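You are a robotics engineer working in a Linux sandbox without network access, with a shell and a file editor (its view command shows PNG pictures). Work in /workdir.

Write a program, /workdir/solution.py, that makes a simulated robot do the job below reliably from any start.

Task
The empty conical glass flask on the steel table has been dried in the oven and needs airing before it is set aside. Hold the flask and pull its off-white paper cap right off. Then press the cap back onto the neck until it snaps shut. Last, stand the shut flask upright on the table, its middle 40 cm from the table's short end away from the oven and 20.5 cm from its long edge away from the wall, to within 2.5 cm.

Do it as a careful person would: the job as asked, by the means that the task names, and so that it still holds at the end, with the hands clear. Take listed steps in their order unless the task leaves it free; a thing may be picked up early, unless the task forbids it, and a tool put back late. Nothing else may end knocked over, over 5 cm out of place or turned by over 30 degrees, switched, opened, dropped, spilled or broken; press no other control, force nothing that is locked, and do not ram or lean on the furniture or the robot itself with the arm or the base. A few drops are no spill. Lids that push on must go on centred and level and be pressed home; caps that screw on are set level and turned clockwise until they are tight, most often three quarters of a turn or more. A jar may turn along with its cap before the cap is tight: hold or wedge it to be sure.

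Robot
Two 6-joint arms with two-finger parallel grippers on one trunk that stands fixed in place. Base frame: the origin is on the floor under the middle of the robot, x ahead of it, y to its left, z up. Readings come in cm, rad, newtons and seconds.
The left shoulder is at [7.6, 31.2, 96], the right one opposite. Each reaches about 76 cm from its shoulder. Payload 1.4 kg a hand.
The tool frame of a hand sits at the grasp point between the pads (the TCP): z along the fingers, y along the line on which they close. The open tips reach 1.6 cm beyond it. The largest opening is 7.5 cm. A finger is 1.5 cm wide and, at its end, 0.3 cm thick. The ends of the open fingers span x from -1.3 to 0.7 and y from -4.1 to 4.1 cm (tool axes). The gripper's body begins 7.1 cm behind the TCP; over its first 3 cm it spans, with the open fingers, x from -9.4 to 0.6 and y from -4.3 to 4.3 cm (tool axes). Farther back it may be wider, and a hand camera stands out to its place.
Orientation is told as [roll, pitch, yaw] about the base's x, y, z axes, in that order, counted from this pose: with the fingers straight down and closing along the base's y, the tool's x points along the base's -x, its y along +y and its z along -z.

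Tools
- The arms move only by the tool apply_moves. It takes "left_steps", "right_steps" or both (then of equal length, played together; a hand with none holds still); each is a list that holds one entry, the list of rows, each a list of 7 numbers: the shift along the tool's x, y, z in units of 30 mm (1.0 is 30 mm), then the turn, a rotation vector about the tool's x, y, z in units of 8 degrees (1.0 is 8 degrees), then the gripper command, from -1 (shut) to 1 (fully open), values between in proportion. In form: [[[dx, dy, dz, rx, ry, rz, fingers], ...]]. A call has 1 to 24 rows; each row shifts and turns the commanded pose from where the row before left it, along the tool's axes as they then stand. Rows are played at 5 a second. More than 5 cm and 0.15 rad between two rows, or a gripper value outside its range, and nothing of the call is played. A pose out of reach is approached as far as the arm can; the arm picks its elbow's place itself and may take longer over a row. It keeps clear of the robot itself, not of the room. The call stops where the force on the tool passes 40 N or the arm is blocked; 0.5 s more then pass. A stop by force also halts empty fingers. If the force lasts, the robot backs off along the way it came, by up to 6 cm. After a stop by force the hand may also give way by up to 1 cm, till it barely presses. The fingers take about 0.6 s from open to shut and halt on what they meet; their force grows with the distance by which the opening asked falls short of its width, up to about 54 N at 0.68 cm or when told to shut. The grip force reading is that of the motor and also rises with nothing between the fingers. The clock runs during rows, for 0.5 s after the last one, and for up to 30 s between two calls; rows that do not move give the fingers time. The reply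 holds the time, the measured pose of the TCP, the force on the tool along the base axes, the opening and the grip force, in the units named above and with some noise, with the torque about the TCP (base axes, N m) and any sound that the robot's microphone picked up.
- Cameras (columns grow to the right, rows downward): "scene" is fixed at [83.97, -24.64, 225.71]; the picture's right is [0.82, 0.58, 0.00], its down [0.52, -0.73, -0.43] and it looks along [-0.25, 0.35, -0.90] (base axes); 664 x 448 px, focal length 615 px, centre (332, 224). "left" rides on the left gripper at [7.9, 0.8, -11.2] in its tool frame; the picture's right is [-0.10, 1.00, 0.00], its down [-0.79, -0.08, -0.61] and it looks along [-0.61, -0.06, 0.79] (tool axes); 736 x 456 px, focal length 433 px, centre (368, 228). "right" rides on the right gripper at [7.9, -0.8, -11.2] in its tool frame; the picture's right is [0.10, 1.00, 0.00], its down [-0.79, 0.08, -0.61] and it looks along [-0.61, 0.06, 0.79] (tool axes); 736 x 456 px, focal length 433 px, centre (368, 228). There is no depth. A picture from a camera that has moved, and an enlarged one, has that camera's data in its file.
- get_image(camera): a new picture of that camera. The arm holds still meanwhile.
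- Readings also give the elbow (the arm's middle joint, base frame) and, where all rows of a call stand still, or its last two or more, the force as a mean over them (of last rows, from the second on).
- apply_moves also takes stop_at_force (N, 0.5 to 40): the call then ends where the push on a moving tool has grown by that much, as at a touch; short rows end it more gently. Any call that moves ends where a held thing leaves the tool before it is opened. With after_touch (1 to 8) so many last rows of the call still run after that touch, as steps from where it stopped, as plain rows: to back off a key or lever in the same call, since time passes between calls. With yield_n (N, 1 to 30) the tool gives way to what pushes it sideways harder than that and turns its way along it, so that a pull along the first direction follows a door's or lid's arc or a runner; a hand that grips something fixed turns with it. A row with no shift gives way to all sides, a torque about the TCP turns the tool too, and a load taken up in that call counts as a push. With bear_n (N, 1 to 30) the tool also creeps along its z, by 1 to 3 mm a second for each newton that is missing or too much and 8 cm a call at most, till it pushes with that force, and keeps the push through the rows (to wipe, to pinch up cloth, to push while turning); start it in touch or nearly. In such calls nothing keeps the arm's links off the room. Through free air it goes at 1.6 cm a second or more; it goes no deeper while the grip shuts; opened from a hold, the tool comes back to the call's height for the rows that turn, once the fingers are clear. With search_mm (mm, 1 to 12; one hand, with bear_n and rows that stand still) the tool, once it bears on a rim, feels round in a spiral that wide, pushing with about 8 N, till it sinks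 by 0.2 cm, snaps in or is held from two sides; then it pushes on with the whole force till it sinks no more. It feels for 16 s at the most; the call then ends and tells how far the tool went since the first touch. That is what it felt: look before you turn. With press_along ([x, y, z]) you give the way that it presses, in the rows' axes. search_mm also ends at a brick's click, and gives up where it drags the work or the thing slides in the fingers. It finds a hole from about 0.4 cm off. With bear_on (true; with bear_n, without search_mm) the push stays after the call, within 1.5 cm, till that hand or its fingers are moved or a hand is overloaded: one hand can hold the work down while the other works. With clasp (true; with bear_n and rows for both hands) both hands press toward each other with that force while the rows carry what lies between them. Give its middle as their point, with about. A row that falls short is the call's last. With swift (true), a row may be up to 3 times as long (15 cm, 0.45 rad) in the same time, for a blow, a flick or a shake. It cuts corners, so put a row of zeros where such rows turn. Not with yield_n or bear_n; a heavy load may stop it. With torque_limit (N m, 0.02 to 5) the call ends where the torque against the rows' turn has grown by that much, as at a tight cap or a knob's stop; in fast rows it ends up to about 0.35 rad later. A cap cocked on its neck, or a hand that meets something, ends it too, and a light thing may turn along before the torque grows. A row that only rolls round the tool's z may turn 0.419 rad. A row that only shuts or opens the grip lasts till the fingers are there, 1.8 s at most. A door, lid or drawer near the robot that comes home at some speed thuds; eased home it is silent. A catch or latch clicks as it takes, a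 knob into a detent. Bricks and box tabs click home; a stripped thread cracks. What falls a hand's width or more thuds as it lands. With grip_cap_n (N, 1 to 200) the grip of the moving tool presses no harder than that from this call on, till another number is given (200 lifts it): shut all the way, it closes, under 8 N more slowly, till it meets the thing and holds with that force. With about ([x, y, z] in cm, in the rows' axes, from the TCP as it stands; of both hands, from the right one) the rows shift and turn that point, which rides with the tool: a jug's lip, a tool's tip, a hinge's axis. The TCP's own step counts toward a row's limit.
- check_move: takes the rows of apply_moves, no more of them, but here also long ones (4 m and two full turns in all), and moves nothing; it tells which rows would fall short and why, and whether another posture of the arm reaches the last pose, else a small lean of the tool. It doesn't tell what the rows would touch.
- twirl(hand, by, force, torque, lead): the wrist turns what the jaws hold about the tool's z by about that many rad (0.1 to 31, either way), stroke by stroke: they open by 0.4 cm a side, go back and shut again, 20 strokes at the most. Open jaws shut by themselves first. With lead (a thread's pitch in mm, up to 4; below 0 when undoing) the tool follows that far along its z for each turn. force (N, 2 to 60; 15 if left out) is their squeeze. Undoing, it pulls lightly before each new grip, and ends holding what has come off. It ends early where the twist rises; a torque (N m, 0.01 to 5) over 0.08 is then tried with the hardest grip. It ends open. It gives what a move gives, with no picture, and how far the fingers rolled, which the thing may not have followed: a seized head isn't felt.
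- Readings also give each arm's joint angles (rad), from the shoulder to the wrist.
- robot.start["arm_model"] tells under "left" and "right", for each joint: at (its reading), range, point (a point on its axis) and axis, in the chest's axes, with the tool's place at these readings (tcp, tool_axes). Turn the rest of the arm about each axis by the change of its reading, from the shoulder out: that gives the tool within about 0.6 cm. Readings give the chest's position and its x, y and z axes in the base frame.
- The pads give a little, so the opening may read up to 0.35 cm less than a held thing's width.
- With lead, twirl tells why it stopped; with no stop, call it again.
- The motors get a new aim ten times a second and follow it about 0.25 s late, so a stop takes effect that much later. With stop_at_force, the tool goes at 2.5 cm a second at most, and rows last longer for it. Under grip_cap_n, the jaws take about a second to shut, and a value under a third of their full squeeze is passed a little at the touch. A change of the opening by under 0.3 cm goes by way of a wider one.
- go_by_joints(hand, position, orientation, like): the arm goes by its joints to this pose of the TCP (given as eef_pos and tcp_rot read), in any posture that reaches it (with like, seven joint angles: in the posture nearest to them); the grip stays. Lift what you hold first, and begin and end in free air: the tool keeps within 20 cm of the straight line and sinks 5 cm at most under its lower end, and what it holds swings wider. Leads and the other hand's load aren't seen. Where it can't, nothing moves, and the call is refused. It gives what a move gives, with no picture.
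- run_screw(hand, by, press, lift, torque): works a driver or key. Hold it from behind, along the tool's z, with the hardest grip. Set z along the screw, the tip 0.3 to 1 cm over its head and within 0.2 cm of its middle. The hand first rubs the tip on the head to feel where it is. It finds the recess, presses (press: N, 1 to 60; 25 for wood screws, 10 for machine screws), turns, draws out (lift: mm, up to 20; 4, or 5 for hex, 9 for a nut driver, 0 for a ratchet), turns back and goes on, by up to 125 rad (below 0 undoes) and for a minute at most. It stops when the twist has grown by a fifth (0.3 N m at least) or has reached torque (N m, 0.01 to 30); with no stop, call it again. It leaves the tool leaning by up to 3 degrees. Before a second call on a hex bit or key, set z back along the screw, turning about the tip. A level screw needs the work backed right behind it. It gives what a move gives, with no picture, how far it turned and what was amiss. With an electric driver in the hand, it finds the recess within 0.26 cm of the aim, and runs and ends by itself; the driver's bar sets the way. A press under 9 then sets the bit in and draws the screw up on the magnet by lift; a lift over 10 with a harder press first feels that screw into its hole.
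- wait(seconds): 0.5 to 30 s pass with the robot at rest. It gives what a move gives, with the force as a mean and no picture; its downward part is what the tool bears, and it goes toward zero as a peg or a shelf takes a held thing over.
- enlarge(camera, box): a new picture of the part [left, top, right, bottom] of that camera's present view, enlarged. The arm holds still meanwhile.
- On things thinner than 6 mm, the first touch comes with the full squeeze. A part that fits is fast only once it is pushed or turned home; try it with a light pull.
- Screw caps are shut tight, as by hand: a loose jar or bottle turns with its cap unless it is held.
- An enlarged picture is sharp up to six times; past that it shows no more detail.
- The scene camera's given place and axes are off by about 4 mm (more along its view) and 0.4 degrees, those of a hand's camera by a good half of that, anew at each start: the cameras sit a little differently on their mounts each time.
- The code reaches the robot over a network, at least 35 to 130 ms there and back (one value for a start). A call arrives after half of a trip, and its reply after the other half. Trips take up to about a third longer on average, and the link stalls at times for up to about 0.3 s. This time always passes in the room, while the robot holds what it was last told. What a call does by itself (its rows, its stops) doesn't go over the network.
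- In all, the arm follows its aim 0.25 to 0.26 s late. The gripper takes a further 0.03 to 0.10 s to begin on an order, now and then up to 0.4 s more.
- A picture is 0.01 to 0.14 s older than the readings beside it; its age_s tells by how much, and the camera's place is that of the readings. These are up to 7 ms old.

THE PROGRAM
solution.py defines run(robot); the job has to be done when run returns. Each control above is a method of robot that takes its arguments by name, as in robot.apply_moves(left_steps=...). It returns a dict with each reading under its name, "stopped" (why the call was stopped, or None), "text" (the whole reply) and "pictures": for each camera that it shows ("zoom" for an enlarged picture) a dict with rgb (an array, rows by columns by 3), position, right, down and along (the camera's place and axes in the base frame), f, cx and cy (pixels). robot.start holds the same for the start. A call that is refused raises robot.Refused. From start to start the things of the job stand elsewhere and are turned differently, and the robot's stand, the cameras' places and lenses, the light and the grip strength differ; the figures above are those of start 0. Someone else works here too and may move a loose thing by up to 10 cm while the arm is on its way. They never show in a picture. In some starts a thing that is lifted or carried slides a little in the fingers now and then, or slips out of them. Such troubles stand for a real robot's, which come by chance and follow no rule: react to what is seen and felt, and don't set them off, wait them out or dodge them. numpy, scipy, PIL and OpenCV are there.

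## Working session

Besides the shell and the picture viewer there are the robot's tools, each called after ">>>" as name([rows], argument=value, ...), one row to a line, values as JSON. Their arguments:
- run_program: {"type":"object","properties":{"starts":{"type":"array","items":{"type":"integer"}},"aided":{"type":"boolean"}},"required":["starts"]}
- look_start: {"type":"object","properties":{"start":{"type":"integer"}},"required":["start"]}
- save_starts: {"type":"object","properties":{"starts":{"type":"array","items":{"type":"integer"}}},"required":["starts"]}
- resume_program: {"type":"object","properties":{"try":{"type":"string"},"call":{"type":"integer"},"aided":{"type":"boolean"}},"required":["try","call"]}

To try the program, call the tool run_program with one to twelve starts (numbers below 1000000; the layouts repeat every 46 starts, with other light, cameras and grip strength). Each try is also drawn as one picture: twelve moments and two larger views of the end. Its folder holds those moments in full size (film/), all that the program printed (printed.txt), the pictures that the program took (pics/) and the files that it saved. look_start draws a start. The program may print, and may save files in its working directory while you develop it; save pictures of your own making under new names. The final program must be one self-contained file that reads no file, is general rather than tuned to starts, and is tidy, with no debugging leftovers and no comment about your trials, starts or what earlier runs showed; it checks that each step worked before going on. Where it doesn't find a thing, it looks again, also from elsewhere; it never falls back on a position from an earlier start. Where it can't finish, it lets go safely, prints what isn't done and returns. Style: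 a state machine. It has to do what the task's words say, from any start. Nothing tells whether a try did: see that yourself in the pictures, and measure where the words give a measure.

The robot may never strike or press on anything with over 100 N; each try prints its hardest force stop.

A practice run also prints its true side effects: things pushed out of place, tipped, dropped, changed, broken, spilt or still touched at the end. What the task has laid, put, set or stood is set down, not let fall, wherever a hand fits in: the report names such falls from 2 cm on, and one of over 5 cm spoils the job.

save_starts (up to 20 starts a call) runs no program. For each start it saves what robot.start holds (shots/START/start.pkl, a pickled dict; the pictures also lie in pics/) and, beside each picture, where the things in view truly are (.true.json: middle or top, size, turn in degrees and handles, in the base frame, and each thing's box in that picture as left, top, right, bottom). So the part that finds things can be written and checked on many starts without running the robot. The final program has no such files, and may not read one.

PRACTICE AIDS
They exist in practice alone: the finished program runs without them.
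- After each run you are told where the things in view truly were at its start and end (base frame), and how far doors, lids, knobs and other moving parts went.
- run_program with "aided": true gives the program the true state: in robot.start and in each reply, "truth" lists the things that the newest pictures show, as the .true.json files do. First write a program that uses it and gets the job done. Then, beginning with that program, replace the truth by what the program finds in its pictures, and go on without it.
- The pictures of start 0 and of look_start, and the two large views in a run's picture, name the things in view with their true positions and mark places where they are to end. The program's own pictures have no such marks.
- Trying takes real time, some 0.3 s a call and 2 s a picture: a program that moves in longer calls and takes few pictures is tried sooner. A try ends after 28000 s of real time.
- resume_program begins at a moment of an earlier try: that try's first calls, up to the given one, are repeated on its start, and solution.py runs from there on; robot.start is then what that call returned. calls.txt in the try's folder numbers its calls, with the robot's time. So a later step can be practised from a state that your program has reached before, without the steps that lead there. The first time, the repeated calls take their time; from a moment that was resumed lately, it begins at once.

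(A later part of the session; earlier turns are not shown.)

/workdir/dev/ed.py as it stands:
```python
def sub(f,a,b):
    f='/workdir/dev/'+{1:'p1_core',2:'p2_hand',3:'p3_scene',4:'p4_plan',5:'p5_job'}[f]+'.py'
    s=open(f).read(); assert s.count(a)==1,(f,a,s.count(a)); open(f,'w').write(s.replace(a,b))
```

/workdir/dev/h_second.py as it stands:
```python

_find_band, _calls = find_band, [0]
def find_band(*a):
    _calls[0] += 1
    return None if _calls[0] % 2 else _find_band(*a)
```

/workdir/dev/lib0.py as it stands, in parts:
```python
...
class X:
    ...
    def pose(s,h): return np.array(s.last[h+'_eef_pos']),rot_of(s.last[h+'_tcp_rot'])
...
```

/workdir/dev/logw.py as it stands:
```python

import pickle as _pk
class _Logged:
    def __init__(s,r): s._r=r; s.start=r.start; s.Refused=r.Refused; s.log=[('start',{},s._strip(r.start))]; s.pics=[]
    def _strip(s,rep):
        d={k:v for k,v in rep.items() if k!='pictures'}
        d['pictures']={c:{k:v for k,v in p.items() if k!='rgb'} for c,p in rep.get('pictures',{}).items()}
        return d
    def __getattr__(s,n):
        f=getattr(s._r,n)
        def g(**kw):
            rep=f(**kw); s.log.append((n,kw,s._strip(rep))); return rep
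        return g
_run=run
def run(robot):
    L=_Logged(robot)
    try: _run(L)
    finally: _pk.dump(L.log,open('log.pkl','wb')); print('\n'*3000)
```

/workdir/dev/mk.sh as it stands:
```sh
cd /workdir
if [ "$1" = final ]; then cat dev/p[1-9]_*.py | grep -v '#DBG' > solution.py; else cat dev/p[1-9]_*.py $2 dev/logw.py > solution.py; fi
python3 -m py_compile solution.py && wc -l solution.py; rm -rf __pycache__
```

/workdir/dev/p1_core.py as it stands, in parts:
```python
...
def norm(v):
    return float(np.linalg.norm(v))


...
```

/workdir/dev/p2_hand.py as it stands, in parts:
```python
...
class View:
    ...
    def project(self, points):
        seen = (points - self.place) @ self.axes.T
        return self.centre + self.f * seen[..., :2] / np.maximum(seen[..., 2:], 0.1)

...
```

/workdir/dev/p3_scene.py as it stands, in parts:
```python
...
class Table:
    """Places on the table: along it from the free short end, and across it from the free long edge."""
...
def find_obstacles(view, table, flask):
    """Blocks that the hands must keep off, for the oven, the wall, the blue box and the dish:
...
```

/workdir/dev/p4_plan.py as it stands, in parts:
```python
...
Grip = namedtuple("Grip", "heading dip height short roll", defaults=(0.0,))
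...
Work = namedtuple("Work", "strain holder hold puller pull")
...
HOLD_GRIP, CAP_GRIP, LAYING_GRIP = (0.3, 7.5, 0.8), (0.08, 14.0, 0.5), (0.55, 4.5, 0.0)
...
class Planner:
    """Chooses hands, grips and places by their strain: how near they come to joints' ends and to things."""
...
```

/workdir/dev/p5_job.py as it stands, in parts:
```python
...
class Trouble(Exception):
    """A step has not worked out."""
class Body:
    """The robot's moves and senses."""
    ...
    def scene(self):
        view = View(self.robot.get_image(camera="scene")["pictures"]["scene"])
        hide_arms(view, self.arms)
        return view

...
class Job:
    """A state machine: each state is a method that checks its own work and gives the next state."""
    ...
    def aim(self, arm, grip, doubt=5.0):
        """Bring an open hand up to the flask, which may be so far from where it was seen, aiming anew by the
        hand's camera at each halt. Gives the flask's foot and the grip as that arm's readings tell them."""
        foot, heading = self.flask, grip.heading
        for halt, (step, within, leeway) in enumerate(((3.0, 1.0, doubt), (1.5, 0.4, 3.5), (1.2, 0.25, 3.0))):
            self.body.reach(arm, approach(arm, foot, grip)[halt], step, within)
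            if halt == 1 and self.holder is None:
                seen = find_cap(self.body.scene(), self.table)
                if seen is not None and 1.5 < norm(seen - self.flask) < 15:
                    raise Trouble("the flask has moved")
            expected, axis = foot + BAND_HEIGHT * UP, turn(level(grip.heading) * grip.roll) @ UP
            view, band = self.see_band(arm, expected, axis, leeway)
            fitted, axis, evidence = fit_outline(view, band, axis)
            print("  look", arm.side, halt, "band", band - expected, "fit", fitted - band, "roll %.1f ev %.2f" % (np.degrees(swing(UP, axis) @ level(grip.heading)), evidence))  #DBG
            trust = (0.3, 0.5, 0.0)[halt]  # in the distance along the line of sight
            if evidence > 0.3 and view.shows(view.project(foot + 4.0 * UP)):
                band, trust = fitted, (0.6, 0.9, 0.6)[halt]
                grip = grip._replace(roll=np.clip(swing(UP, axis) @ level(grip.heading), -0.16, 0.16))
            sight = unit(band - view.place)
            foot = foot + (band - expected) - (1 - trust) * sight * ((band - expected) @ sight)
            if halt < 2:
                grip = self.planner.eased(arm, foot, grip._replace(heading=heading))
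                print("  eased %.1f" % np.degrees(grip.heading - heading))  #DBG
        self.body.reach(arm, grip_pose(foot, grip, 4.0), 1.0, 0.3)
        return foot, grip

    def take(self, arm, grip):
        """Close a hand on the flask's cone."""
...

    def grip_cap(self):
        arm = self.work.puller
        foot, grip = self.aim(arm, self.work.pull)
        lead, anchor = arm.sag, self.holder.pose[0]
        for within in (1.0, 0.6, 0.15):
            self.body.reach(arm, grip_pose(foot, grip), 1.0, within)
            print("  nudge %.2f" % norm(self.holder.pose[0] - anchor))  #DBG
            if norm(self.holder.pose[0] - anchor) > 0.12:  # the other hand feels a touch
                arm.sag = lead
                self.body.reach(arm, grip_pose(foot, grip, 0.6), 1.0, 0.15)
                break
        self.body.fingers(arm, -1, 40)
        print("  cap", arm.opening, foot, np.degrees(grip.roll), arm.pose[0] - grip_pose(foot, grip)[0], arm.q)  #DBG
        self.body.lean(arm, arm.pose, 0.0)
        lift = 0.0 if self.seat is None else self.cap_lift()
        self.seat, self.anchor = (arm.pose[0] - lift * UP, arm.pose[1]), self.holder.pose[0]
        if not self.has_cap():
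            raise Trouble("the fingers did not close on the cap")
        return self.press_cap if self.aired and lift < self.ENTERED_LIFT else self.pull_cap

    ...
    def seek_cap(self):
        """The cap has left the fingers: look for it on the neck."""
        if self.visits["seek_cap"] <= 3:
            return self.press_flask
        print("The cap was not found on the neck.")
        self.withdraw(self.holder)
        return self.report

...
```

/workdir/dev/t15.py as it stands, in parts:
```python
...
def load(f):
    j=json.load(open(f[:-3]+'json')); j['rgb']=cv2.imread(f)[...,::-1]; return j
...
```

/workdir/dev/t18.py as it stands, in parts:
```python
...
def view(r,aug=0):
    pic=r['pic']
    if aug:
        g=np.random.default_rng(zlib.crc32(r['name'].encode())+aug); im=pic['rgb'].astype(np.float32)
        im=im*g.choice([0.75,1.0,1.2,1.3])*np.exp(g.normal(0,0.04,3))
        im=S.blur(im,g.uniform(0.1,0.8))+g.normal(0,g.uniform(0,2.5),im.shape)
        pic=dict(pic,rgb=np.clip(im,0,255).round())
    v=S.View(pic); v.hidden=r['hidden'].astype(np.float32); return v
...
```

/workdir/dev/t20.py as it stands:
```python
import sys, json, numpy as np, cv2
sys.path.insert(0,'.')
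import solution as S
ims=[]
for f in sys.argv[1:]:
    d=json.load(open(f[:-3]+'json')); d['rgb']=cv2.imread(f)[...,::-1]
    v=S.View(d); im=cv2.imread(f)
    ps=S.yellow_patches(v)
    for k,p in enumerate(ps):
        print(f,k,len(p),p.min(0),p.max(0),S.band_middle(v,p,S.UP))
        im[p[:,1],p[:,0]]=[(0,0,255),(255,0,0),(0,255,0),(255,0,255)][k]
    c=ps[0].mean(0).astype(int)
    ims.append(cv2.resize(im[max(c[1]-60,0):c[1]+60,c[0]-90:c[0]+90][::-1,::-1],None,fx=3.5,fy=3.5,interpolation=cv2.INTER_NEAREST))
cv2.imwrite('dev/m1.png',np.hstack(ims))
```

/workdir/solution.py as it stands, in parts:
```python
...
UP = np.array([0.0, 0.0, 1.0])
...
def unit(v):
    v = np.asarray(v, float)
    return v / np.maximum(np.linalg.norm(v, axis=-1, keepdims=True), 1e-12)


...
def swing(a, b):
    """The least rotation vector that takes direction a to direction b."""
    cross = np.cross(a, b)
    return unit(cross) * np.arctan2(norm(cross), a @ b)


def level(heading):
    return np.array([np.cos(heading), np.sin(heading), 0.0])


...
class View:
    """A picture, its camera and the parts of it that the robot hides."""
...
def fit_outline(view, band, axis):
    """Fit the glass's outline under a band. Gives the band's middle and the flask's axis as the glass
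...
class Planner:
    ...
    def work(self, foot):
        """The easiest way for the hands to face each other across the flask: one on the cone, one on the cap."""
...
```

View /workdir/dev/m1.png

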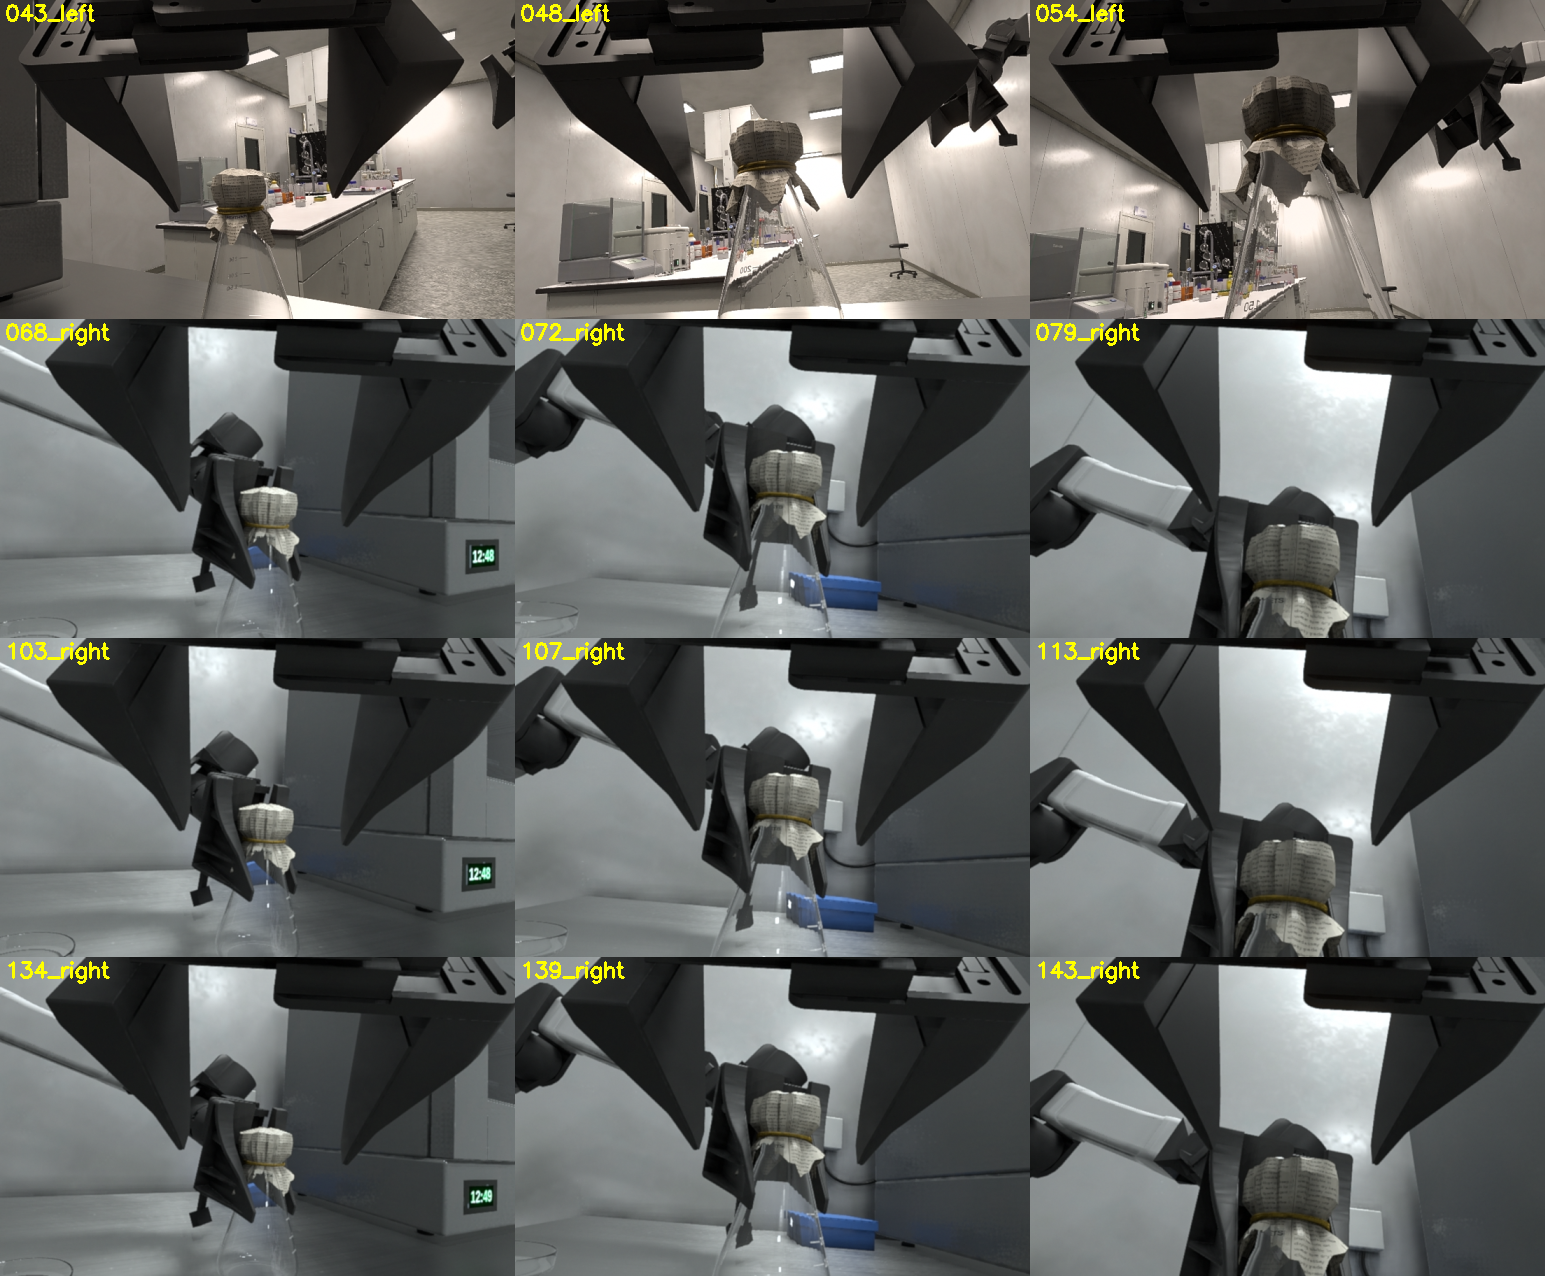

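```bash
cd /workdir && python3 - <<'EOF'
import pickle,numpy as np
L=pickle.load(open('runs/048_start302/log.pkl','rb'))
for i,(n,kw,r) in enumerate(L):
    if n=='apply_moves' and (62<r['t']<70 or 85<r['t']<95 or 116<r['t']<125 or 146<r['t']<160):
        print(i,round(r['t'],1),'L' if 'left_steps' in kw else 'R','L',r['left_eef_pos'],r['left_opening'],'R',r['right_eef_pos'],r['right_opening'],r['right_finger_force'],r['right_force'],r.get('heard'),(r['stopped'] or '')[:30])
EOF
python3 dev/t20.py runs/048_start302/pics/048_left.png runs/048_start302/pics/046_left.png;  rm -rf __pycache__
```

```text
49 63.4 L L [59.86, 2.52, 97.67] 7.48 R [33.08, -31.06, 110.7] 7.52 0.0 [-0.7, -0.7, 1.4] None 
50 64.3 L L [60.19, 2.61, 97.6] 7.48 R [33.08, -31.06, 110.7] 7.52 0.0 [-0.1, -0.8, 1.6] None 
51 65.0 L L [60.14, 2.42, 97.53] 7.48 R [33.08, -31.06, 110.7] 7.52 0.0 [-0.7, -1.6, 0.8] None 
52 65.8 L L [60.13, 2.5, 97.46] 7.48 R [33.08, -31.06, 110.7] 7.52 0.0 [0.0, -0.4, 0.9] None 
53 67.3 L L [60.2, 2.53, 97.37] 5.43 R [33.08, -31.06, 110.69] 7.52 0.2 [-0.4, -0.8, 0.4] None 
54 68.8 L L [60.24, 2.64, 97.29] 5.43 R [33.08, -31.06, 110.69] 7.52 0.0 [-0.3, -1.0, 1.4] None 
55 69.8 L L [60.24, 2.58, 97.14] 5.43 R [33.08, -31.06, 110.68] 7.52 0.1 [0.0, -0.7, 1.4] None 
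73 85.9 R L [60.26, 2.57, 97.13] 5.43 R [60.73, 2.14, 103.13] 7.52 0.0 [-12.8, -4.4, -1.4] None 
74 86.7 R L [60.26, 2.57, 97.13] 5.43 R [60.85, 1.93, 103.41] 7.52 0.0 [-9.3, -2.4, -1.4] None 
75 87.4 R L [60.26, 2.57, 97.13] 5.43 R [60.79, 2.15, 103.34] 7.52 0.1 [-3.4, -1.3, 0.3] None 
76 88.2 R L [60.26, 2.57, 97.13] 5.43 R [60.8, 1.96, 103.17] 7.52 0.1 [-8.8, -1.2, -1.2] None 
77 90.3 R L [60.84, 3.39, 97.45] 5.42 R [60.74, 1.42, 103.11] 1.02 0.1 [-8.7, -3.5, -2.1] pop stopped in row 1 (right hand):
78 91.2 R L [60.86, 3.47, 97.45] 5.42 R [60.8, 1.37, 103.26] 0.0 36.4 [-5.0, -1.9, 0.1] None 
80 93.2 R L [60.86, 3.46, 97.45] 5.42 R [60.79, 1.36, 103.29] 0.0 36.9 [-7.9, -0.8, -1.0] None 
100 116.1 R L [60.85, 3.42, 97.1] 5.41 R [60.85, -0.69, 103.2] 7.45 0.1 [6.5, 0.8, 2.0] None 
101 117.8 R L [60.85, 3.44, 97.1] 5.41 R [61.12, 3.17, 103.25] 7.45 0.1 [-8.7, -3.0, -0.9] None 
102 118.6 R L [60.85, 3.44, 97.1] 5.41 R [61.24, 3.21, 103.28] 7.45 0.0 [-9.1, -3.6, -1.2] None 
103 119.3 R L [60.85, 3.44, 97.1] 5.41 R [61.3, 3.26, 103.3] 7.45 0.0 [-8.2, -4.4, -1.5] None 
104 121.0 R L [61.34, 4.29, 97.1] 5.41 R [61.21, 2.85, 103.23] 2.84 2.1 [-13.2, -7.0, -0.5] None 
105 121.8 R L [61.56, 4.41, 97.51] 5.41 R [61.42, 2.53, 103.28] 0.01 0.1 [10.5, 2.1, 2.4] None stopped in row 2 (right hand):
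107 123.8 R L [61.6, 4.46, 97.53] 5.41 R [61.46, 2.54, 103.2] 0.01 0.0 [-6.3, -2.8, -1.5] None 
127 147.2 R L [61.52, 4.59, 97.14] 5.37 R [61.91, 4.28, 103.42] 7.48 0.2 [-13.0, -6.0, -2.0] None 
128 147.9 R L [61.52, 4.59, 97.13] 5.37 R [61.98, 4.36, 103.46] 7.48 0.0 [-8.5, -4.7, -1.5] None 
129 148.7 R L [61.52, 4.59, 97.13] 5.37 R [62.02, 4.4, 103.46] 7.48 0.1 [-14.5, -6.7, -1.8] None 
130 149.4 R L [61.52, 4.59, 97.13] 5.37 R [61.99, 4.39, 103.52] 7.48 0.1 [-8.9, -4.2, -1.3] None 
131 150.2 R L [61.52, 4.59, 97.13] 5.37 R [62.01, 4.41, 103.66] 7.48 0.1 [9.7, 0.8, 1.4] None 
132 151.0 R L [61.52, 4.6, 97.13] 5.37 R [62.01, 4.43, 103.65] 7.48 0.1 [8.4, 0.7, 1.4] None 
133 153.0 R L [61.52, 4.6, 97.13] 5.37 R [61.57, 4.97, 103.61] 4.59 32.9 [-0.8, -0.8, 0.4] None 
134 154.0 R L [61.52, 4.6, 97.13] 5.37 R [61.52, 5.01, 103.57] 4.59 33.1 [-3.2, -2.4, 0.7] None 
135 155.1 R L [61.52, 4.6, 97.13] 5.37 R [61.53, 5.03, 103.7] 4.59 32.8 [-9.4, -4.1, 0.8] None 
136 156.3 R L [61.52, 4.61, 97.13] 5.37 R [61.57, 5.01, 104.66] 4.59 32.4 [-3.4, -2.4, -1.6] None 
137 157.4 R L [61.52, 4.61, 97.14] 5.37 R [61.55, 5.06, 104.74] 4.59 32.8 [-16.6, -7.7, -3.5] None 
138 158.6 R L [61.53, 4.62, 97.14] 5.37 R [61.56, 5.02, 105.06] 4.59 33.1 [-3.3, -2.8, -1.9] None 
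runs/048_start302/pics/048_left.png 0 777 [347 208] [417 227] [ 61.39848309  -1.10543062 102.22213012]
runs/048_start302/pics/046_left.png 0 903 [340 238] [419 257] [ 60.35861576   2.15823907 101.54329427]
```

View /workdir/dev/m1.png

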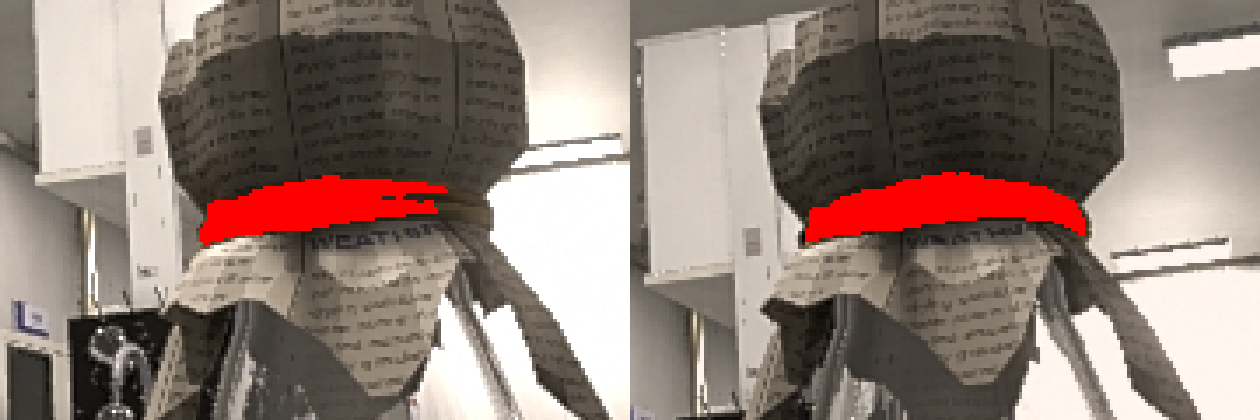

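```bash
cd /workdir && cat > dev/h_zoom.py <<'EOF'

def run(robot):
    body = Body(robot)
    arm = body.arms[1]
    v = body.scene()
    c = v.project(arm.pose[0])
    box = [int(c[0]-55), int(c[1]-37), int(c[0]+55), int(c[1]+37)]
    robot.enlarge(camera="scene", box=box)
    robot.get_image(camera="right"); r = robot.get_image(camera="left")
    print(arm.pose[0], arm.pose[1], body.arms[0].pose[0])
    print([t for t in r.get("truth", []) if "flask" in str(t) or "cover" in str(t)])
EOF
sh dev/mk.sh dev dev/h_zoom.py; sed -n '75,78p;131,134p' runs/048_start302/calls.txt
```

```text
1158 solution.py
75 87.4 s apply_moves
76 88.2 s apply_moves
77 90.3 s apply_moves
78 91.2 s apply_moves
131 150.2 s apply_moves
132 151.0 s apply_moves
133 153.0 s apply_moves
134 154.0 s apply_moves
```

>>> resume_program(try="048_start302", call=76, aided=true)

```text
start 302: the program ran to its end; ended at 88 s after 4 calls; force stops 0; side effects: clean flask is still touched; picture: runs/050_start302/film.png
truly, at the start (base frame, cm): conical flask middle [69.5, 5.0, 97.1], turned -62.0 degrees; prep table top top [90.0, 22.4, 90.0], turned 0.0 degrees; petri dish middle [40.0, 10.0, 90.7], turned -180.0 degrees
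truly, at the end (base frame, cm): conical flask middle [59.8, 3.3, 97.1], turned -95.0 degrees; prep table top top [90.0, 22.4, 90.0], turned 0.0 degrees; paper cover middle [59.8, 3.3, 102.7], turned -95.0 degrees; petri dish middle [40.0, 10.0, 90.7], turned -180.0 degrees; sample box lid middle [77.8, 40.0, 94.1], turned -180.0 degrees; sample box middle [77.8, 40.0, 92.3], turned -180.0 degrees
```

>>> resume_program(try="048_start302", call=132, aided=true)

```text
start 302: the program ran to its end; ended at 151 s after 4 calls; force stops 0; side effects: clean flask is still touched; picture: runs/051_start302/film.png
truly, at the start (base frame, cm): conical flask middle [69.5, 5.0, 97.1], turned -62.0 degrees; prep table top top [90.0, 22.4, 90.0], turned 0.0 degrees; petri dish middle [40.0, 10.0, 90.7], turned -180.0 degrees
truly, at the end (base frame, cm): conical flask middle [61.1, 5.5, 97.1], turned -92.0 degrees; prep table top top [90.0, 22.4, 90.0], turned 0.0 degrees; paper cover middle [61.1, 5.5, 102.8], turned -94.0 degrees; petri dish middle [40.0, 10.0, 90.7], turned -180.0 degrees; sample box lid middle [77.8, 40.0, 94.1], turned -180.0 degrees; sample box middle [77.8, 40.0, 92.3], turned -180.0 degrees
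```

```bash
cd /workdir && ls runs/050_start302/pics runs/051_start302/pics; grep -v '^$' runs/05[01]_start302/printed.txt | cut -c1-600; python3 - <<'EOF'
import cv2,glob,numpy as np
rows=[]
for r in ('050','051'):
    fs=sorted(glob.glob('runs/%s_start302/pics/*.png'%r))[-3:]
    ims=[]
    for f in fs:
        i=cv2.imread(f)
        if 'left' in f or 'right' in f: i=i[::-1,::-1]
        ims.append(cv2.resize(i,(600,390)))
    rows.append(np.hstack(ims))
cv2.imwrite('dev/m1.png',np.vstack(rows))
EOF
```

```text
runs/050_start302/pics:
091_scene.json
091_scene.png
092_zoom.json
092_zoom.png
093_right.json
093_right.png
094_left.json
094_left.png

runs/051_start302/pics:
158_scene.json
158_scene.png
159_zoom.json
159_zoom.png
160_right.json
160_right.png
161_left.json
161_left.png
runs/050_start302/printed.txt:[ 60.77   1.96 103.17] [[-0.01759693 -0.99113372  0.13169778]
runs/050_start302/printed.txt: [-0.07876675  0.132683    0.98802379]
runs/050_start302/printed.txt: [-0.99673775  0.00701278 -0.0804032 ]] [60.26  2.58 97.12]
runs/050_start302/printed.txt:[{'name': 'conical flask', 'centre': [59.8, 3.3, 97.1], 'size': [8.5, 8.5, 14.2], 'yaw': -95.0, 'tilt': 0, 'foot_top_z': [90.0, 104.2]}, {'name': 'paper cover', 'centre': [59.8, 3.3, 102.7], 'size': [4.7, 4.7, 5.0], 'yaw': -95.0, 'tilt': 0, 'foot_top_z': [100.2, 105.2]}]
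runs/051_start302/printed.txt:[ 61.98   4.44 103.64] [[ 0.00208683 -0.99104976  0.13347663]
runs/051_start302/printed.txt: [-0.07669248  0.13292519  0.98815442]
runs/051_start302/printed.txt: [-0.99705261 -0.01229877 -0.07572867]] [61.54  4.61 97.12]
runs/051_start302/printed.txt:[{'name': 'conical flask', 'centre': [61.1, 5.5, 97.1], 'size': [8.5, 8.5, 14.2], 'yaw': -92.0, 'tilt': 0, 'foot_top_z': [90.0, 104.2]}, {'name': 'paper cover', 'centre': [61.1, 5.5, 102.8], 'size': [4.7, 4.7, 5.0], 'yaw': -94.0, 'tilt': 0, 'foot_top_z': [100.3, 105.4]}]
```

View /workdir/dev/m1.png

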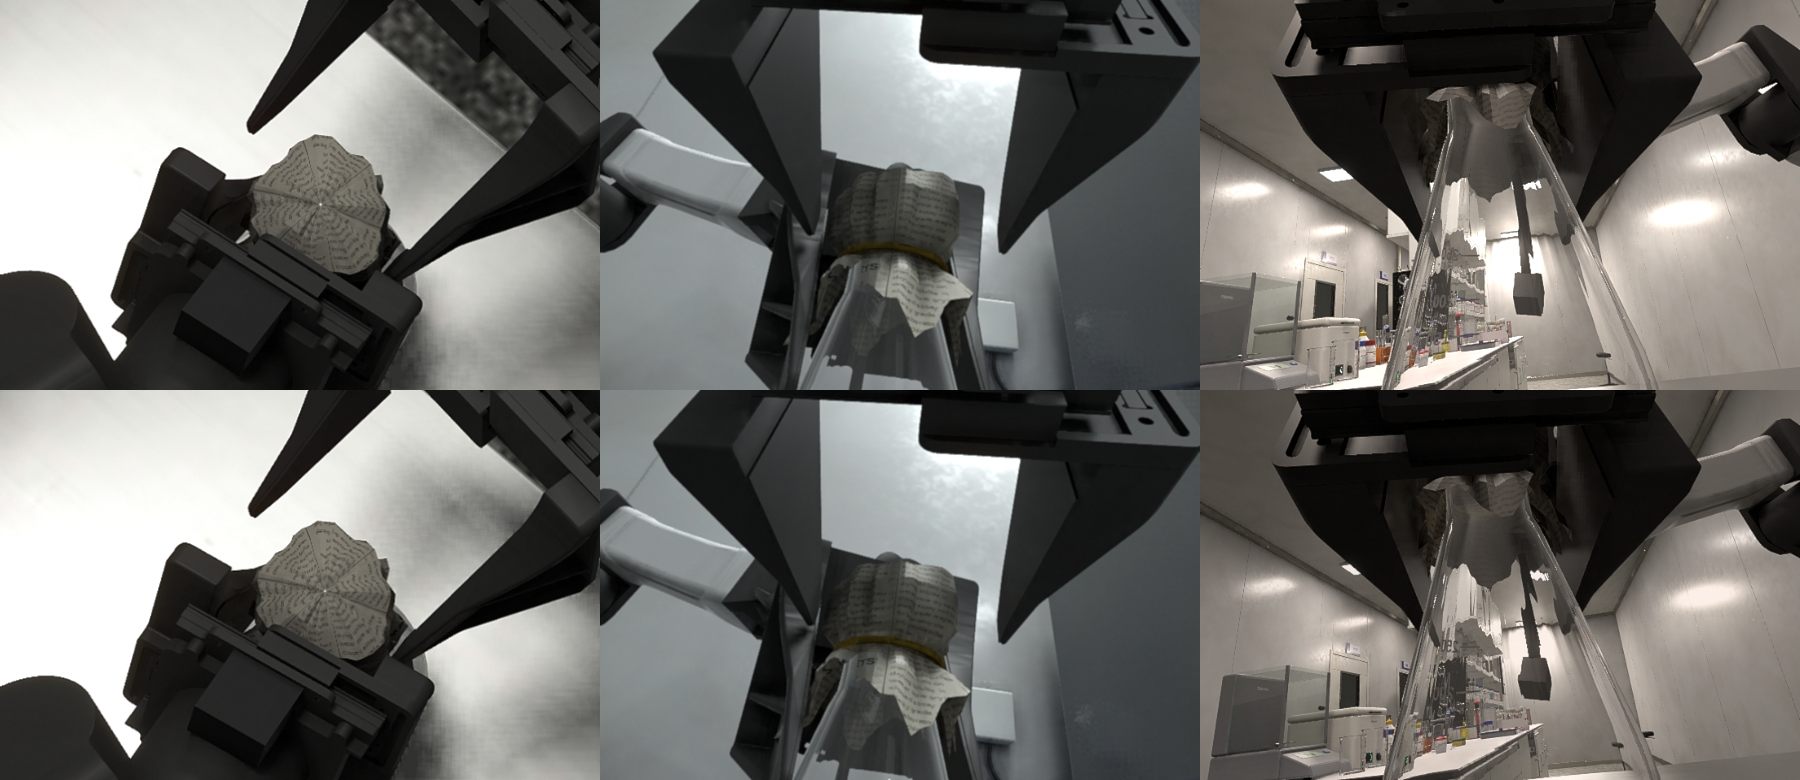

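```bash
cd /workdir && cat runs/050_start302/pics/093_right.json; echo; cat > dev/t22.py <<'EOF'
import sys, json, numpy as np, cv2, glob
sys.dont_write_bytecode=True
ims=[]
for f in sys.argv[1:]:
    d=json.load(open(f[:-3]+'json')); im=cv2.imread(f)
    s=1 if 'left' in f else -1
    cam=np.array([7.9,0.8*s,-11.2]); ax=np.array([[-0.10*s,1,0],[-0.79,-0.08*s,-0.61],[-0.61,-0.06*s,0.79]])
    ax/=np.linalg.norm(ax,axis=1,keepdims=True)
    row=[]
    for y in (-3.75,3.75):
        p=ax@(np.array([0,y,1.6])-cam); px=np.array([d['cx'],d['cy']])-0.5+d['f']*p[:2]/p[2]
        c=np.rint(px).astype(int); crop=cv2.resize(im[c[1]-25:c[1]+26,c[0]-25:c[0]+26],None,fx=4,fy=4,interpolation=cv2.INTER_CUBIC)
        q=((px-c+25.5)*4).astype(int); cv2.drawMarker(crop,tuple(map(int,q)),(0,0,255),cv2.MARKER_CROSS,12)
        row.append(crop)
    r=np.hstack(row); cv2.putText(r,f.split('/')[1][4:]+' %d'%d['f'],(3,14),0,0.5,(0,255,255)); ims.append(r)
while len(ims)%4: ims.append(0*ims[0])
cv2.imwrite('dev/m1.png',np.vstack([np.hstack(ims[k:k+4]) for k in range(0,len(ims),4)]))
EOF
python3 dev/t22.py runs/050_start302/pics/093_right.png $(for d in runs/049_* runs/047_start29[1-7]; do ls $d/pics/*_right.png | sed -n 3p; done)
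```

```text
{"position": [59.91, -9.79, 96.21], "right": [-0.9882, 0.1239, -0.0903], "down": [-0.1431, -0.5331, 0.8339], "along": [0.0553, 0.837, 0.5444], "f": 433.1, "cx": 368.0, "cy": 228.0, "age_s": 0.097}
```

View /workdir/dev/m1.png

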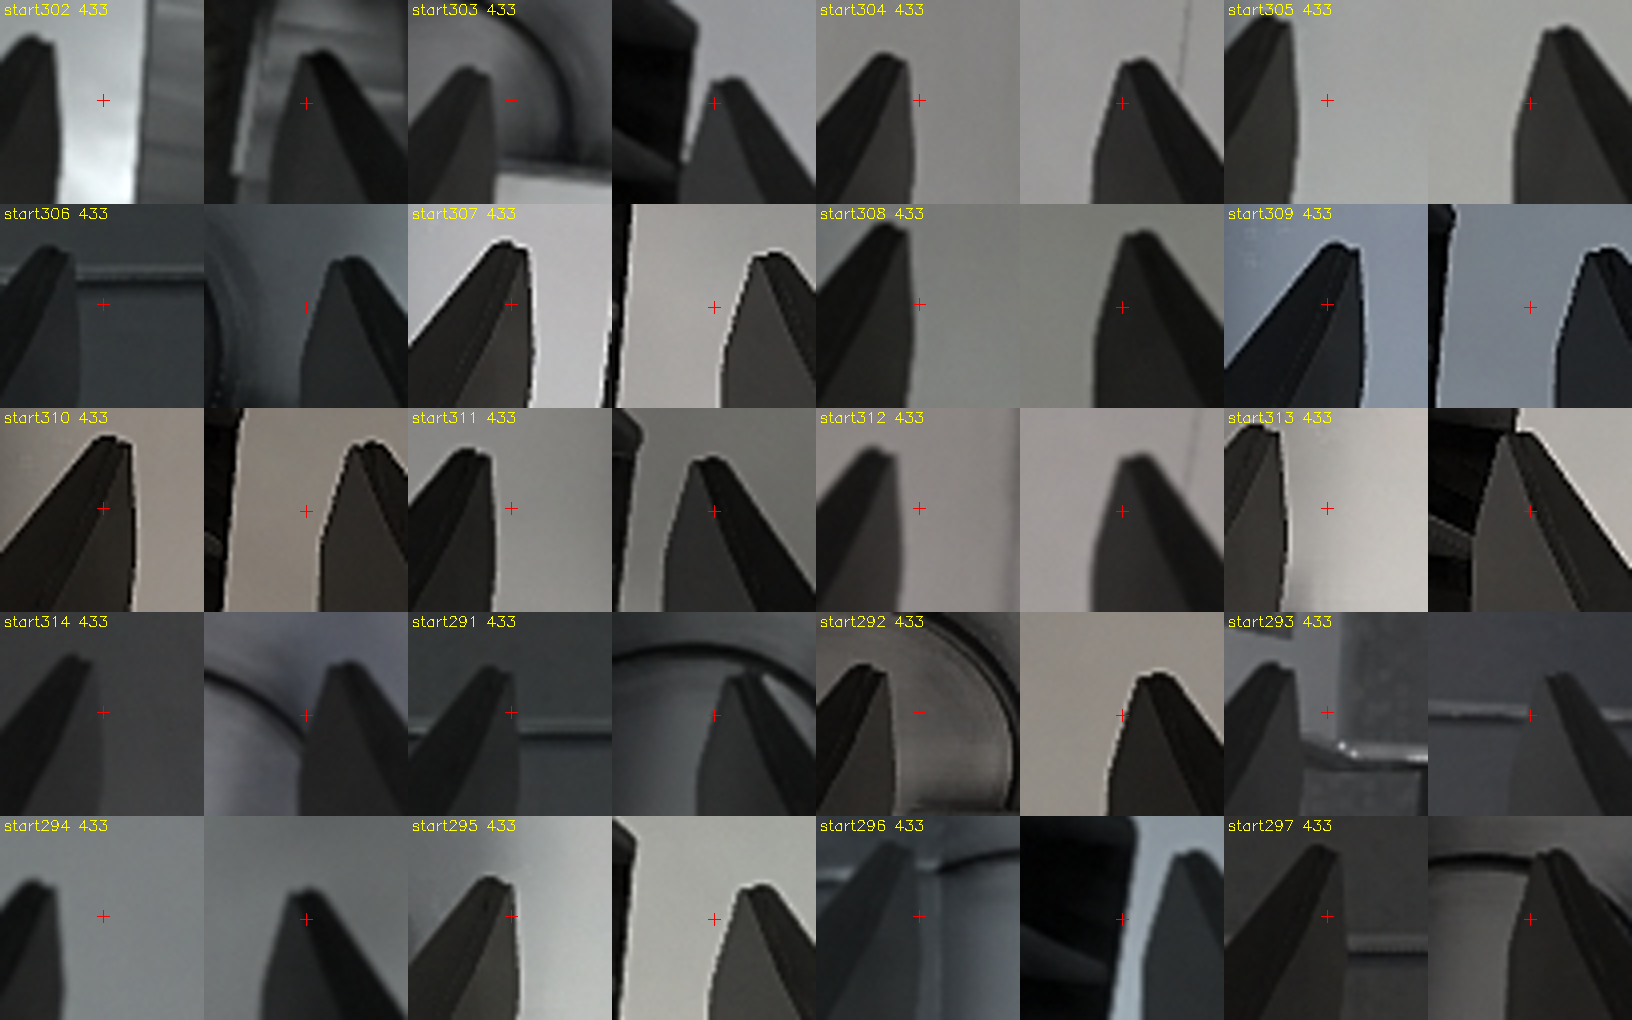

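```bash
cd /workdir/dev && grep -n "def grip_cap" -A26 p5_job.py && python3 - <<'EOF'
from ed import sub
sub(5,'''            fitted, axis, evidence = fit_outline(view, band, axis)
            print("  look", arm.side, halt, "band", band - expected, "fit", fitted - band, "roll %.1f ev %.2f" % (np.degrees(swing(UP, axis) @ level(grip.heading)), evidence))  #DBG
''','''            sight = unit(band - view.place)
            excess = (band - expected) @ sight
            fitted, leaned, evidence = fit_outline(view, band, axis)
            if evidence <= 0.3 and abs(excess) > 1.0:  # shade or glare can falsify the band's width
                print("  refit %.2f ev %.2f" % (excess, evidence))  #DBG
                band = band - sight * (excess - np.clip(excess, -1.0, 1.0))
                fitted, leaned, evidence = fit_outline(view, band, axis)
            print("  look", arm.side, halt, "band", band - expected, "fit", fitted - band, "roll %.1f ev %.2f" % (np.degrees(swing(UP, leaned) @ level(grip.heading)), evidence))  #DBG
''')
sub(5,'''np.clip(swing(UP, axis) @ level(grip.heading), -0.16, 0.16))
            sight = unit(band - view.place)
''','''np.clip(swing(UP, leaned) @ level(grip.heading), -0.16, 0.16))
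''')
sub(5,'''        foot, grip = self.aim(arm, self.work.pull)
''','''        foot, grip = self.aim(arm, self.work.pull)
        grip = grip._replace(short=grip.short - min(0.4 * self.visits["missed caps"], 0.8))
''')
sub(5,'''            raise Trouble("the fingers did not close on the cap")
''','''            self.visits["missed caps"] += 1
            raise Trouble("the fingers did not close on the cap")
''')
sub(5,'''    def grip_cap(self):
''','''    def grip_cap(self):
        """Close the free hand on the cap, and deeper after a miss: a shallow grip squeezes the cap out."""
''')
sub(5,'''        if self.visits["seek_cap"] <= 3:''','''        if self.visits["seek_cap"] <= 3 + self.visits["missed caps"]:''')
EOF
cd /workdir && sh dev/mk.sh final && python3 - <<'EOF'
import sys, json, numpy as np, cv2
sys.dont_write_bytecode=True
sys.path.insert(0,'.')
import solution as S
def V(f):
    d=json.load(open(f[:-3]+'json')); d['rgb']=cv2.imread(f)[...,::-1]; return S.View(d)
v=V('runs/048_start302/pics/048_left.png'); e=np.array([60.28,2.72,101.07])
b=S.find_band(v,e,S.UP,3.5); s=S.unit(b-v.place); x=(b-e)@s
print(b,x,S.fit_outline(v,b,S.UP))
b=b-s*(x-np.clip(x,-1,1)); print(b,S.fit_outline(v,b,S.UP))
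v=V('runs/048_start302/pics/046_left.png'); b=S.find_band(v,e,S.UP,3.5); print(b,S.fit_outline(v,b,S.UP))
EOF
sh dev/mk.sh dev dev/h_second.py
```

```text
310:    def grip_cap(self):
311-        arm = self.work.puller
312-        foot, grip = self.aim(arm, self.work.pull)
313-        lead, anchor = arm.sag, self.holder.pose[0]
314-        for within in (1.0, 0.6, 0.15):
315-            self.body.reach(arm, grip_pose(foot, grip), 1.0, within)
316-            print("  nudge %.2f" % norm(self.holder.pose[0] - anchor))  #DBG
317-            if norm(self.holder.pose[0] - anchor) > 0.12:  # the other hand feels a touch
318-                arm.sag = lead
319-                self.body.reach(arm, grip_pose(foot, grip, 0.6), 1.0, 0.15)
320-                break
321-        self.body.fingers(arm, -1, 40)
322-        print("  cap", arm.opening, foot, np.degrees(grip.roll), arm.pose[0] - grip_pose(foot, grip)[0], arm.q)  #DBG
323-        self.body.lean(arm, arm.pose, 0.0)
324-        lift = 0.0 if self.seat is None else self.cap_lift()
325-        self.seat, self.anchor = (arm.pose[0] - lift * UP, arm.pose[1]), self.holder.pose[0]
326-        if not self.has_cap():
327-            raise Trouble("the fingers did not close on the cap")
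328-        return self.press_cap if self.aired and lift < self.ENTERED_LIFT else self.pull_cap
329-
330-    def has_cap(self):
331-        return self.seat is not None and abs(self.work.puller.opening - 2 * CAP_RADIUS) < 0.7
332-
333-    def cap_lift(self):
334-        return (self.work.puller.pose[0] - self.cap_pose(0.0)[0])[2]
335-
336-    def cap_pose(self, lift, ahead=0.0, aside=0.0, tilt=0.0):
1112 solution.py
[ 61.39848309  -1.10543062 102.22213012] 4.123797009724709 (array([ 61.59523371,  -1.63246975, 102.38077915]), array([0.0620052 , 0.01190533, 0.99800482]), 0.20852842966715496)
[ 60.7638431    1.88972149 101.60212714] (array([ 60.61855436,   2.40998303, 101.48870142]), array([ 0.02740307, -0.00810984,  0.99959157]), 0.5045273674858941)
[ 60.35861576   2.15823907 101.54329427] (array([ 60.2207482 ,   2.85444281, 101.33726372]), array([-0.00770853, -0.00792758,  0.99993886]), 0.5361496896454783)
1160 solution.py
```

>>> run_program(starts=[302])

```text
start 302: the program ran to its end; ended at 190 s after 150 calls; force stops 0; side effects: none; picture: runs/052_start302/film.png
truly, at the start (base frame, cm): conical flask middle [69.5, 5.0, 97.1], turned -62.0 degrees; prep table top top [90.0, 22.4, 90.0], turned 0.0 degrees; petri dish middle [40.0, 10.0, 90.7], turned -180.0 degrees
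truly, at the end (base frame, cm): conical flask middle [69.1, 12.4, 97.1], turned 10.0 degrees; prep table top top [90.0, 22.4, 90.0], turned 0.0 degrees; petri dish middle [40.0, 10.0, 90.7], turned -180.0 degrees; paper cover middle [69.1, 12.4, 102.7], turned 9.0 degrees
```

```bash
cd /workdir && grep -v '^$' runs/052_start302/printed.txt | cut -c1-170 | sed -n 20,70p
```

```text
STATE let_go
STATE survey
flask [67.16  2.45 90.  ] [37.02 11.21]
STATE decide
work 33.56566300086665 right [ 76.   -72.    17.19] [51.  3. 90.]
STATE pick_up
  look right 0 band [ 0.16  0.71 -0.46] fit [ 0.1   0.08 -0.  ] roll -0.8 ev 0.89
  eased 0.0
  look right 1 band [-0.01  0.23  0.1 ] fit [0.05 0.08 0.09] roll -0.9 ev 0.86
  eased 0.0
  look right 2 band [ 0.2   0.21 -0.02] fit [-0.11 -0.03  0.05] roll -1.1 ev 0.85
  took right 5.98 [67.25  3.56 89.76] -1.126623732672408 short 0.64
STATE carry_over
  carry 1.126473313719875 [51.09  4.11 89.76] [27.97 36.26 20.05] 0
  leg 5.98 [-0.03 -0.12 -0.01]
  leg 5.98 [-0.06  0.14  0.12]
  leg 5.98 [0.01 0.1  0.27]
  carried 5.98 [50.62  3.67 98.68] [ 0.65  0.37  1.83 -0.28  1.59 -0.01] [-0.   -0.01 -0.01 -0.02  0.    0.  ]
STATE set_down
  down 0.0 [-0.22  0.06 -0.12] 2.7
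  down 1.5 [-0.06  0.01 -0.2 ] 4.2
  down 3.0 [-0.05 -0.03 -0.22] 0.7
STATE let_go
STATE survey
flask [50.9   3.06 90.  ] [20.75 11.54]
STATE decide
work 1.3248844911641409 left [-96.    84.    17.19] [50.9   3.06 90.  ]
STATE hold_flask
  look left 0 band [ 0.54 -0.19 -1.12] fit [-0.17  0.34  0.07] roll -0.0 ev 0.64
  eased 2.0
  look left 1 band [-0.31 -0.42  0.49] fit [ 0.08  0.35 -0.16] roll -0.1 ev 0.56
  eased 2.0
  look left 2 band [-0.05  0.1   0.21] fit [-0.   -0.18  0.19] roll 0.3 ev 0.66
  took left 5.71 [50.97  3.21 89.65] 0.31613357892573973 short 0.76
STATE press_flask
STATE grip_cap
  look right 0 band [ 0.06  0.21 -0.77] fit [ 0.17  0.34 -0.06] roll -0.9 ev 0.52
  eased -1.4
  look right 1 band [ 0.33 -0.12 -0.21] fit [0.09 0.45 0.12] roll -0.2 ev 0.60
  eased -1.4
  look right 2 band [ 0.32 -0.09  0.07] fit [0. 0. 0.] roll -0.2 ev 0.00
  nudge 0.00
  nudge 0.00
  nudge 0.01
   ! 127.3 None pop []
  cap 4.47 [51.74  3.61 89.18] -0.20877080715452392 [-0.22  0.11  0.14] [ 0.37  0.55  1.61 -0.42  0.5  -0.14]
STATE pull_cap
  slide 1 0.0 0.14
  slide 1 1.5 1.18
  slide 1 0.0 1.37
  slide 1 1.5 2.35
```

```bash
cd /workdir && grep -h "^  cap " runs/0{3[5-9],4[0-6]}_*/printed.txt | awk '{print $2}' | sort -n | uniq -c | tr '\n' ';'; cat > dev/h_regrip.py <<'EOF'

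import pickle as _p2
def run(robot):
    robot.start.setdefault("arm_model", _MODEL)
    job = Job(robot)
    b = job.body
    L, R = b.arms
    job.table = Table((30.0, -7.6), 0.0)
    job.flask = np.array([59.86, 2.23, 90.0])
    job.planner = Planner(b.arms, job.table, find_obstacles(b.scene(), job.table, job.flask))
    job.work = Work(0, L, Grip(np.radians(-84), *HOLD_GRIP), R, Grip(np.radians(84), *CAP_GRIP))
    job.holder, job.foot, job.grip, job.unladen = L, np.array([60.13, 1.73, 89.85]), Grip(np.radians(-82.3), *HOLD_GRIP), L.sag
    L.fingers = R.fingers = -1
    b.cap_shut = False
    job.seat, job.anchor = R.pose, L.pose[0]
    job.visits["missed caps"] = 1
    job.unfold = job.recover
    job.run()
EOF
python3 - <<'EOF'
import pickle
L=pickle.load(open('/workdir/runs/048_start302/log.pkl','rb'))
open('/workdir/dev/h_regrip.py','a').write('_MODEL = %r\n'%L[0][2]['arm_model'])
EOF
sh dev/mk.sh dev dev/h_regrip.py
```

```text
      1 4.29;      1 4.4;      1 4.42;      1 4.43;      1 4.45;      1 4.46;      1 4.48;      3 4.49;      6 4.5;      2 4.51;      3 4.52;      4 4.53;     10 4.54;      3 4.55;      3 4.56;      4 4.57;      2 4.58;      5 4.59;      3 4.6;      2 4.61;1174 solution.pygrep: runs/03[5-9]_*/printed.txt: No such file or directory
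```

>>> resume_program(try="048_start302", call=77)

```text
start 302: the program ran to its end; ended at 267 s after 128 calls; force stops 0; side effects: none; picture: runs/053_start302/film.png
truly, at the start (base frame, cm): conical flask middle [69.5, 5.0, 97.1], turned -62.0 degrees; prep table top top [90.0, 22.4, 90.0], turned 0.0 degrees; petri dish middle [40.0, 10.0, 90.7], turned -180.0 degrees
truly, at the end (base frame, cm): conical flask middle [70.0, 14.0, 97.1], turned -37.0 degrees; prep table top top [90.0, 22.4, 90.0], turned 0.0 degrees; petri dish middle [40.0, 10.0, 90.7], turned -180.0 degrees; paper cover middle [70.0, 14.0, 102.7], turned -45.0 degrees
```

```bash
cd /workdir && grep -v '^$' $(ls -d runs/* | tail -1)/printed.txt | cut -c1-170 | sed -n 1,70p
```

```text
STATE recover
STATE seek_cap
STATE press_flask
STATE grip_cap
  look right 0 band [ 0.62728297  1.15691773 -0.76772765] fit [ 0.39288909  0.65648185 -0.0069377 ] roll -0.8 ev 0.55
  eased -1.6
  look right 1 band [ 0.45221291  0.7565495  -0.16512989] fit [0.08864175 0.19492082 0.15878854] roll -0.4 ev 0.56
  eased -1.6
  look right 2 band [ 0.4463975  -0.28782636  0.04173323] fit [0. 0. 0.] roll -0.4 ev 0.00
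  nudge 0.07
  nudge 0.15
   ! 119.5 stopped in row 1 (right hand): the held thing left the tool; the commanded pose is now the measured one None []
  cap 0.0 [61.43821294  4.09371155 89.33922249] -0.39199813804376427 [-0.13182496 -1.44633774 -0.47917685] [ 0.3    0.939  0.925 -0.087  0.436 -0.175]
   ! 120.2 stopped in row 1 (right hand): the held thing left the tool; the commanded pose is now the measured one None []
Trouble in grip_cap: the fingers did not close on the cap
STATE recover
STATE seek_cap
STATE press_flask
STATE grip_cap
  look right 0 band [ 1.55153963  2.75552157 -0.57454058] fit [ 0.24405365  0.2912814  -0.15270471] roll -0.6 ev 0.54
  eased -1.6
  look right 1 band [0.79840205 1.55228047 0.07322098] fit [ 0.02310995 -0.04397286 -0.00793503] roll -0.5 ev 0.51
  eased -3.1
  look right 2 band [0.33250273 0.38575509 0.24841992] fit [0. 0. 0.] roll -0.5 ev 0.00
  nudge 0.23
  cap 4.61 [61.97510931  5.34916644 89.47687811] -0.4592504878016182 [-0.28708453 -0.07786676 -0.09681547] [ 0.353  0.984  0.841 -0.098  0.522 -0.147]
STATE pull_cap
  slide 1 0.0 0.87
  slide 1 1.5 1.07
  slide 1 3.0 2.60
  slide 1 0.0 2.75
  slide 1 1.5 3.05
  slide 1 3.0 5.65
STATE air_flask
STATE enter_cap
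  nest 4.06
STATE pull_cap
  slide 1 0.0 4.78
STATE enter_cap
  nest 3.71
  slide -1 0.0 2.66
  slide -1 1.5 1.72
STATE press_cap
  slide -1 0.0 1.46
  slide -1 1.5 0.56
  slide -1 0.0 0.46
  slide -1 1.5 0.34
   ! 203.0 None snap []
  slide -1 3.0 0.22
STATE release_cap
STATE carry_over
  carry 1.2806143221039819 [70.27 12.4  89.85] [-82.3        -26.95091767  17.18873385] 0
  leg 5.37 [-0.0713149  -0.11164317 -0.72      ]
  leg 5.37 [ 0.00083954  0.03948101 -0.4       ]
  leg 5.37 [-0.33688391  0.03741836 -0.06      ]
  carried 5.37 [69.48 12.88 98.71] [ 0.204  0.744  1.278 -0.138  1.316 -0.079] [ 0.0006476  -0.00573462 -0.01387026 -0.02341445 -0.00070671  0.0019074 ]
STATE set_down
  down 0.0 [-0.1   0.01 -0.01] 3.7
  down 1.5 [-0.11  0.03 -0.06] 2.4
  down 3.0 [-0.14 -0.03 -0.11] 4.1
STATE let_go
STATE survey
flask [68.3030908  11.89693198 90.        ] [38.3030908  19.49693198]
STATE decide
STATE pick_up
  look left 0 band [ 0.85735663  0.75604986 -1.1516808 ] fit [ 0.31146623 -0.07345929 -0.03400054] roll 1.3 ev 0.66
  eased 0.0
  look left 1 band [0.01060845 0.29345543 0.21275252] fit [-0.02227674  0.01538575 -0.06951633] roll 0.4 ev 0.68
  eased 0.0
  look left 2 band [ 0.00046214 -0.05731249  0.19201262] fit [-0.26409186  0.13675584 -0.08671814] roll 0.7 ev 0.58
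```

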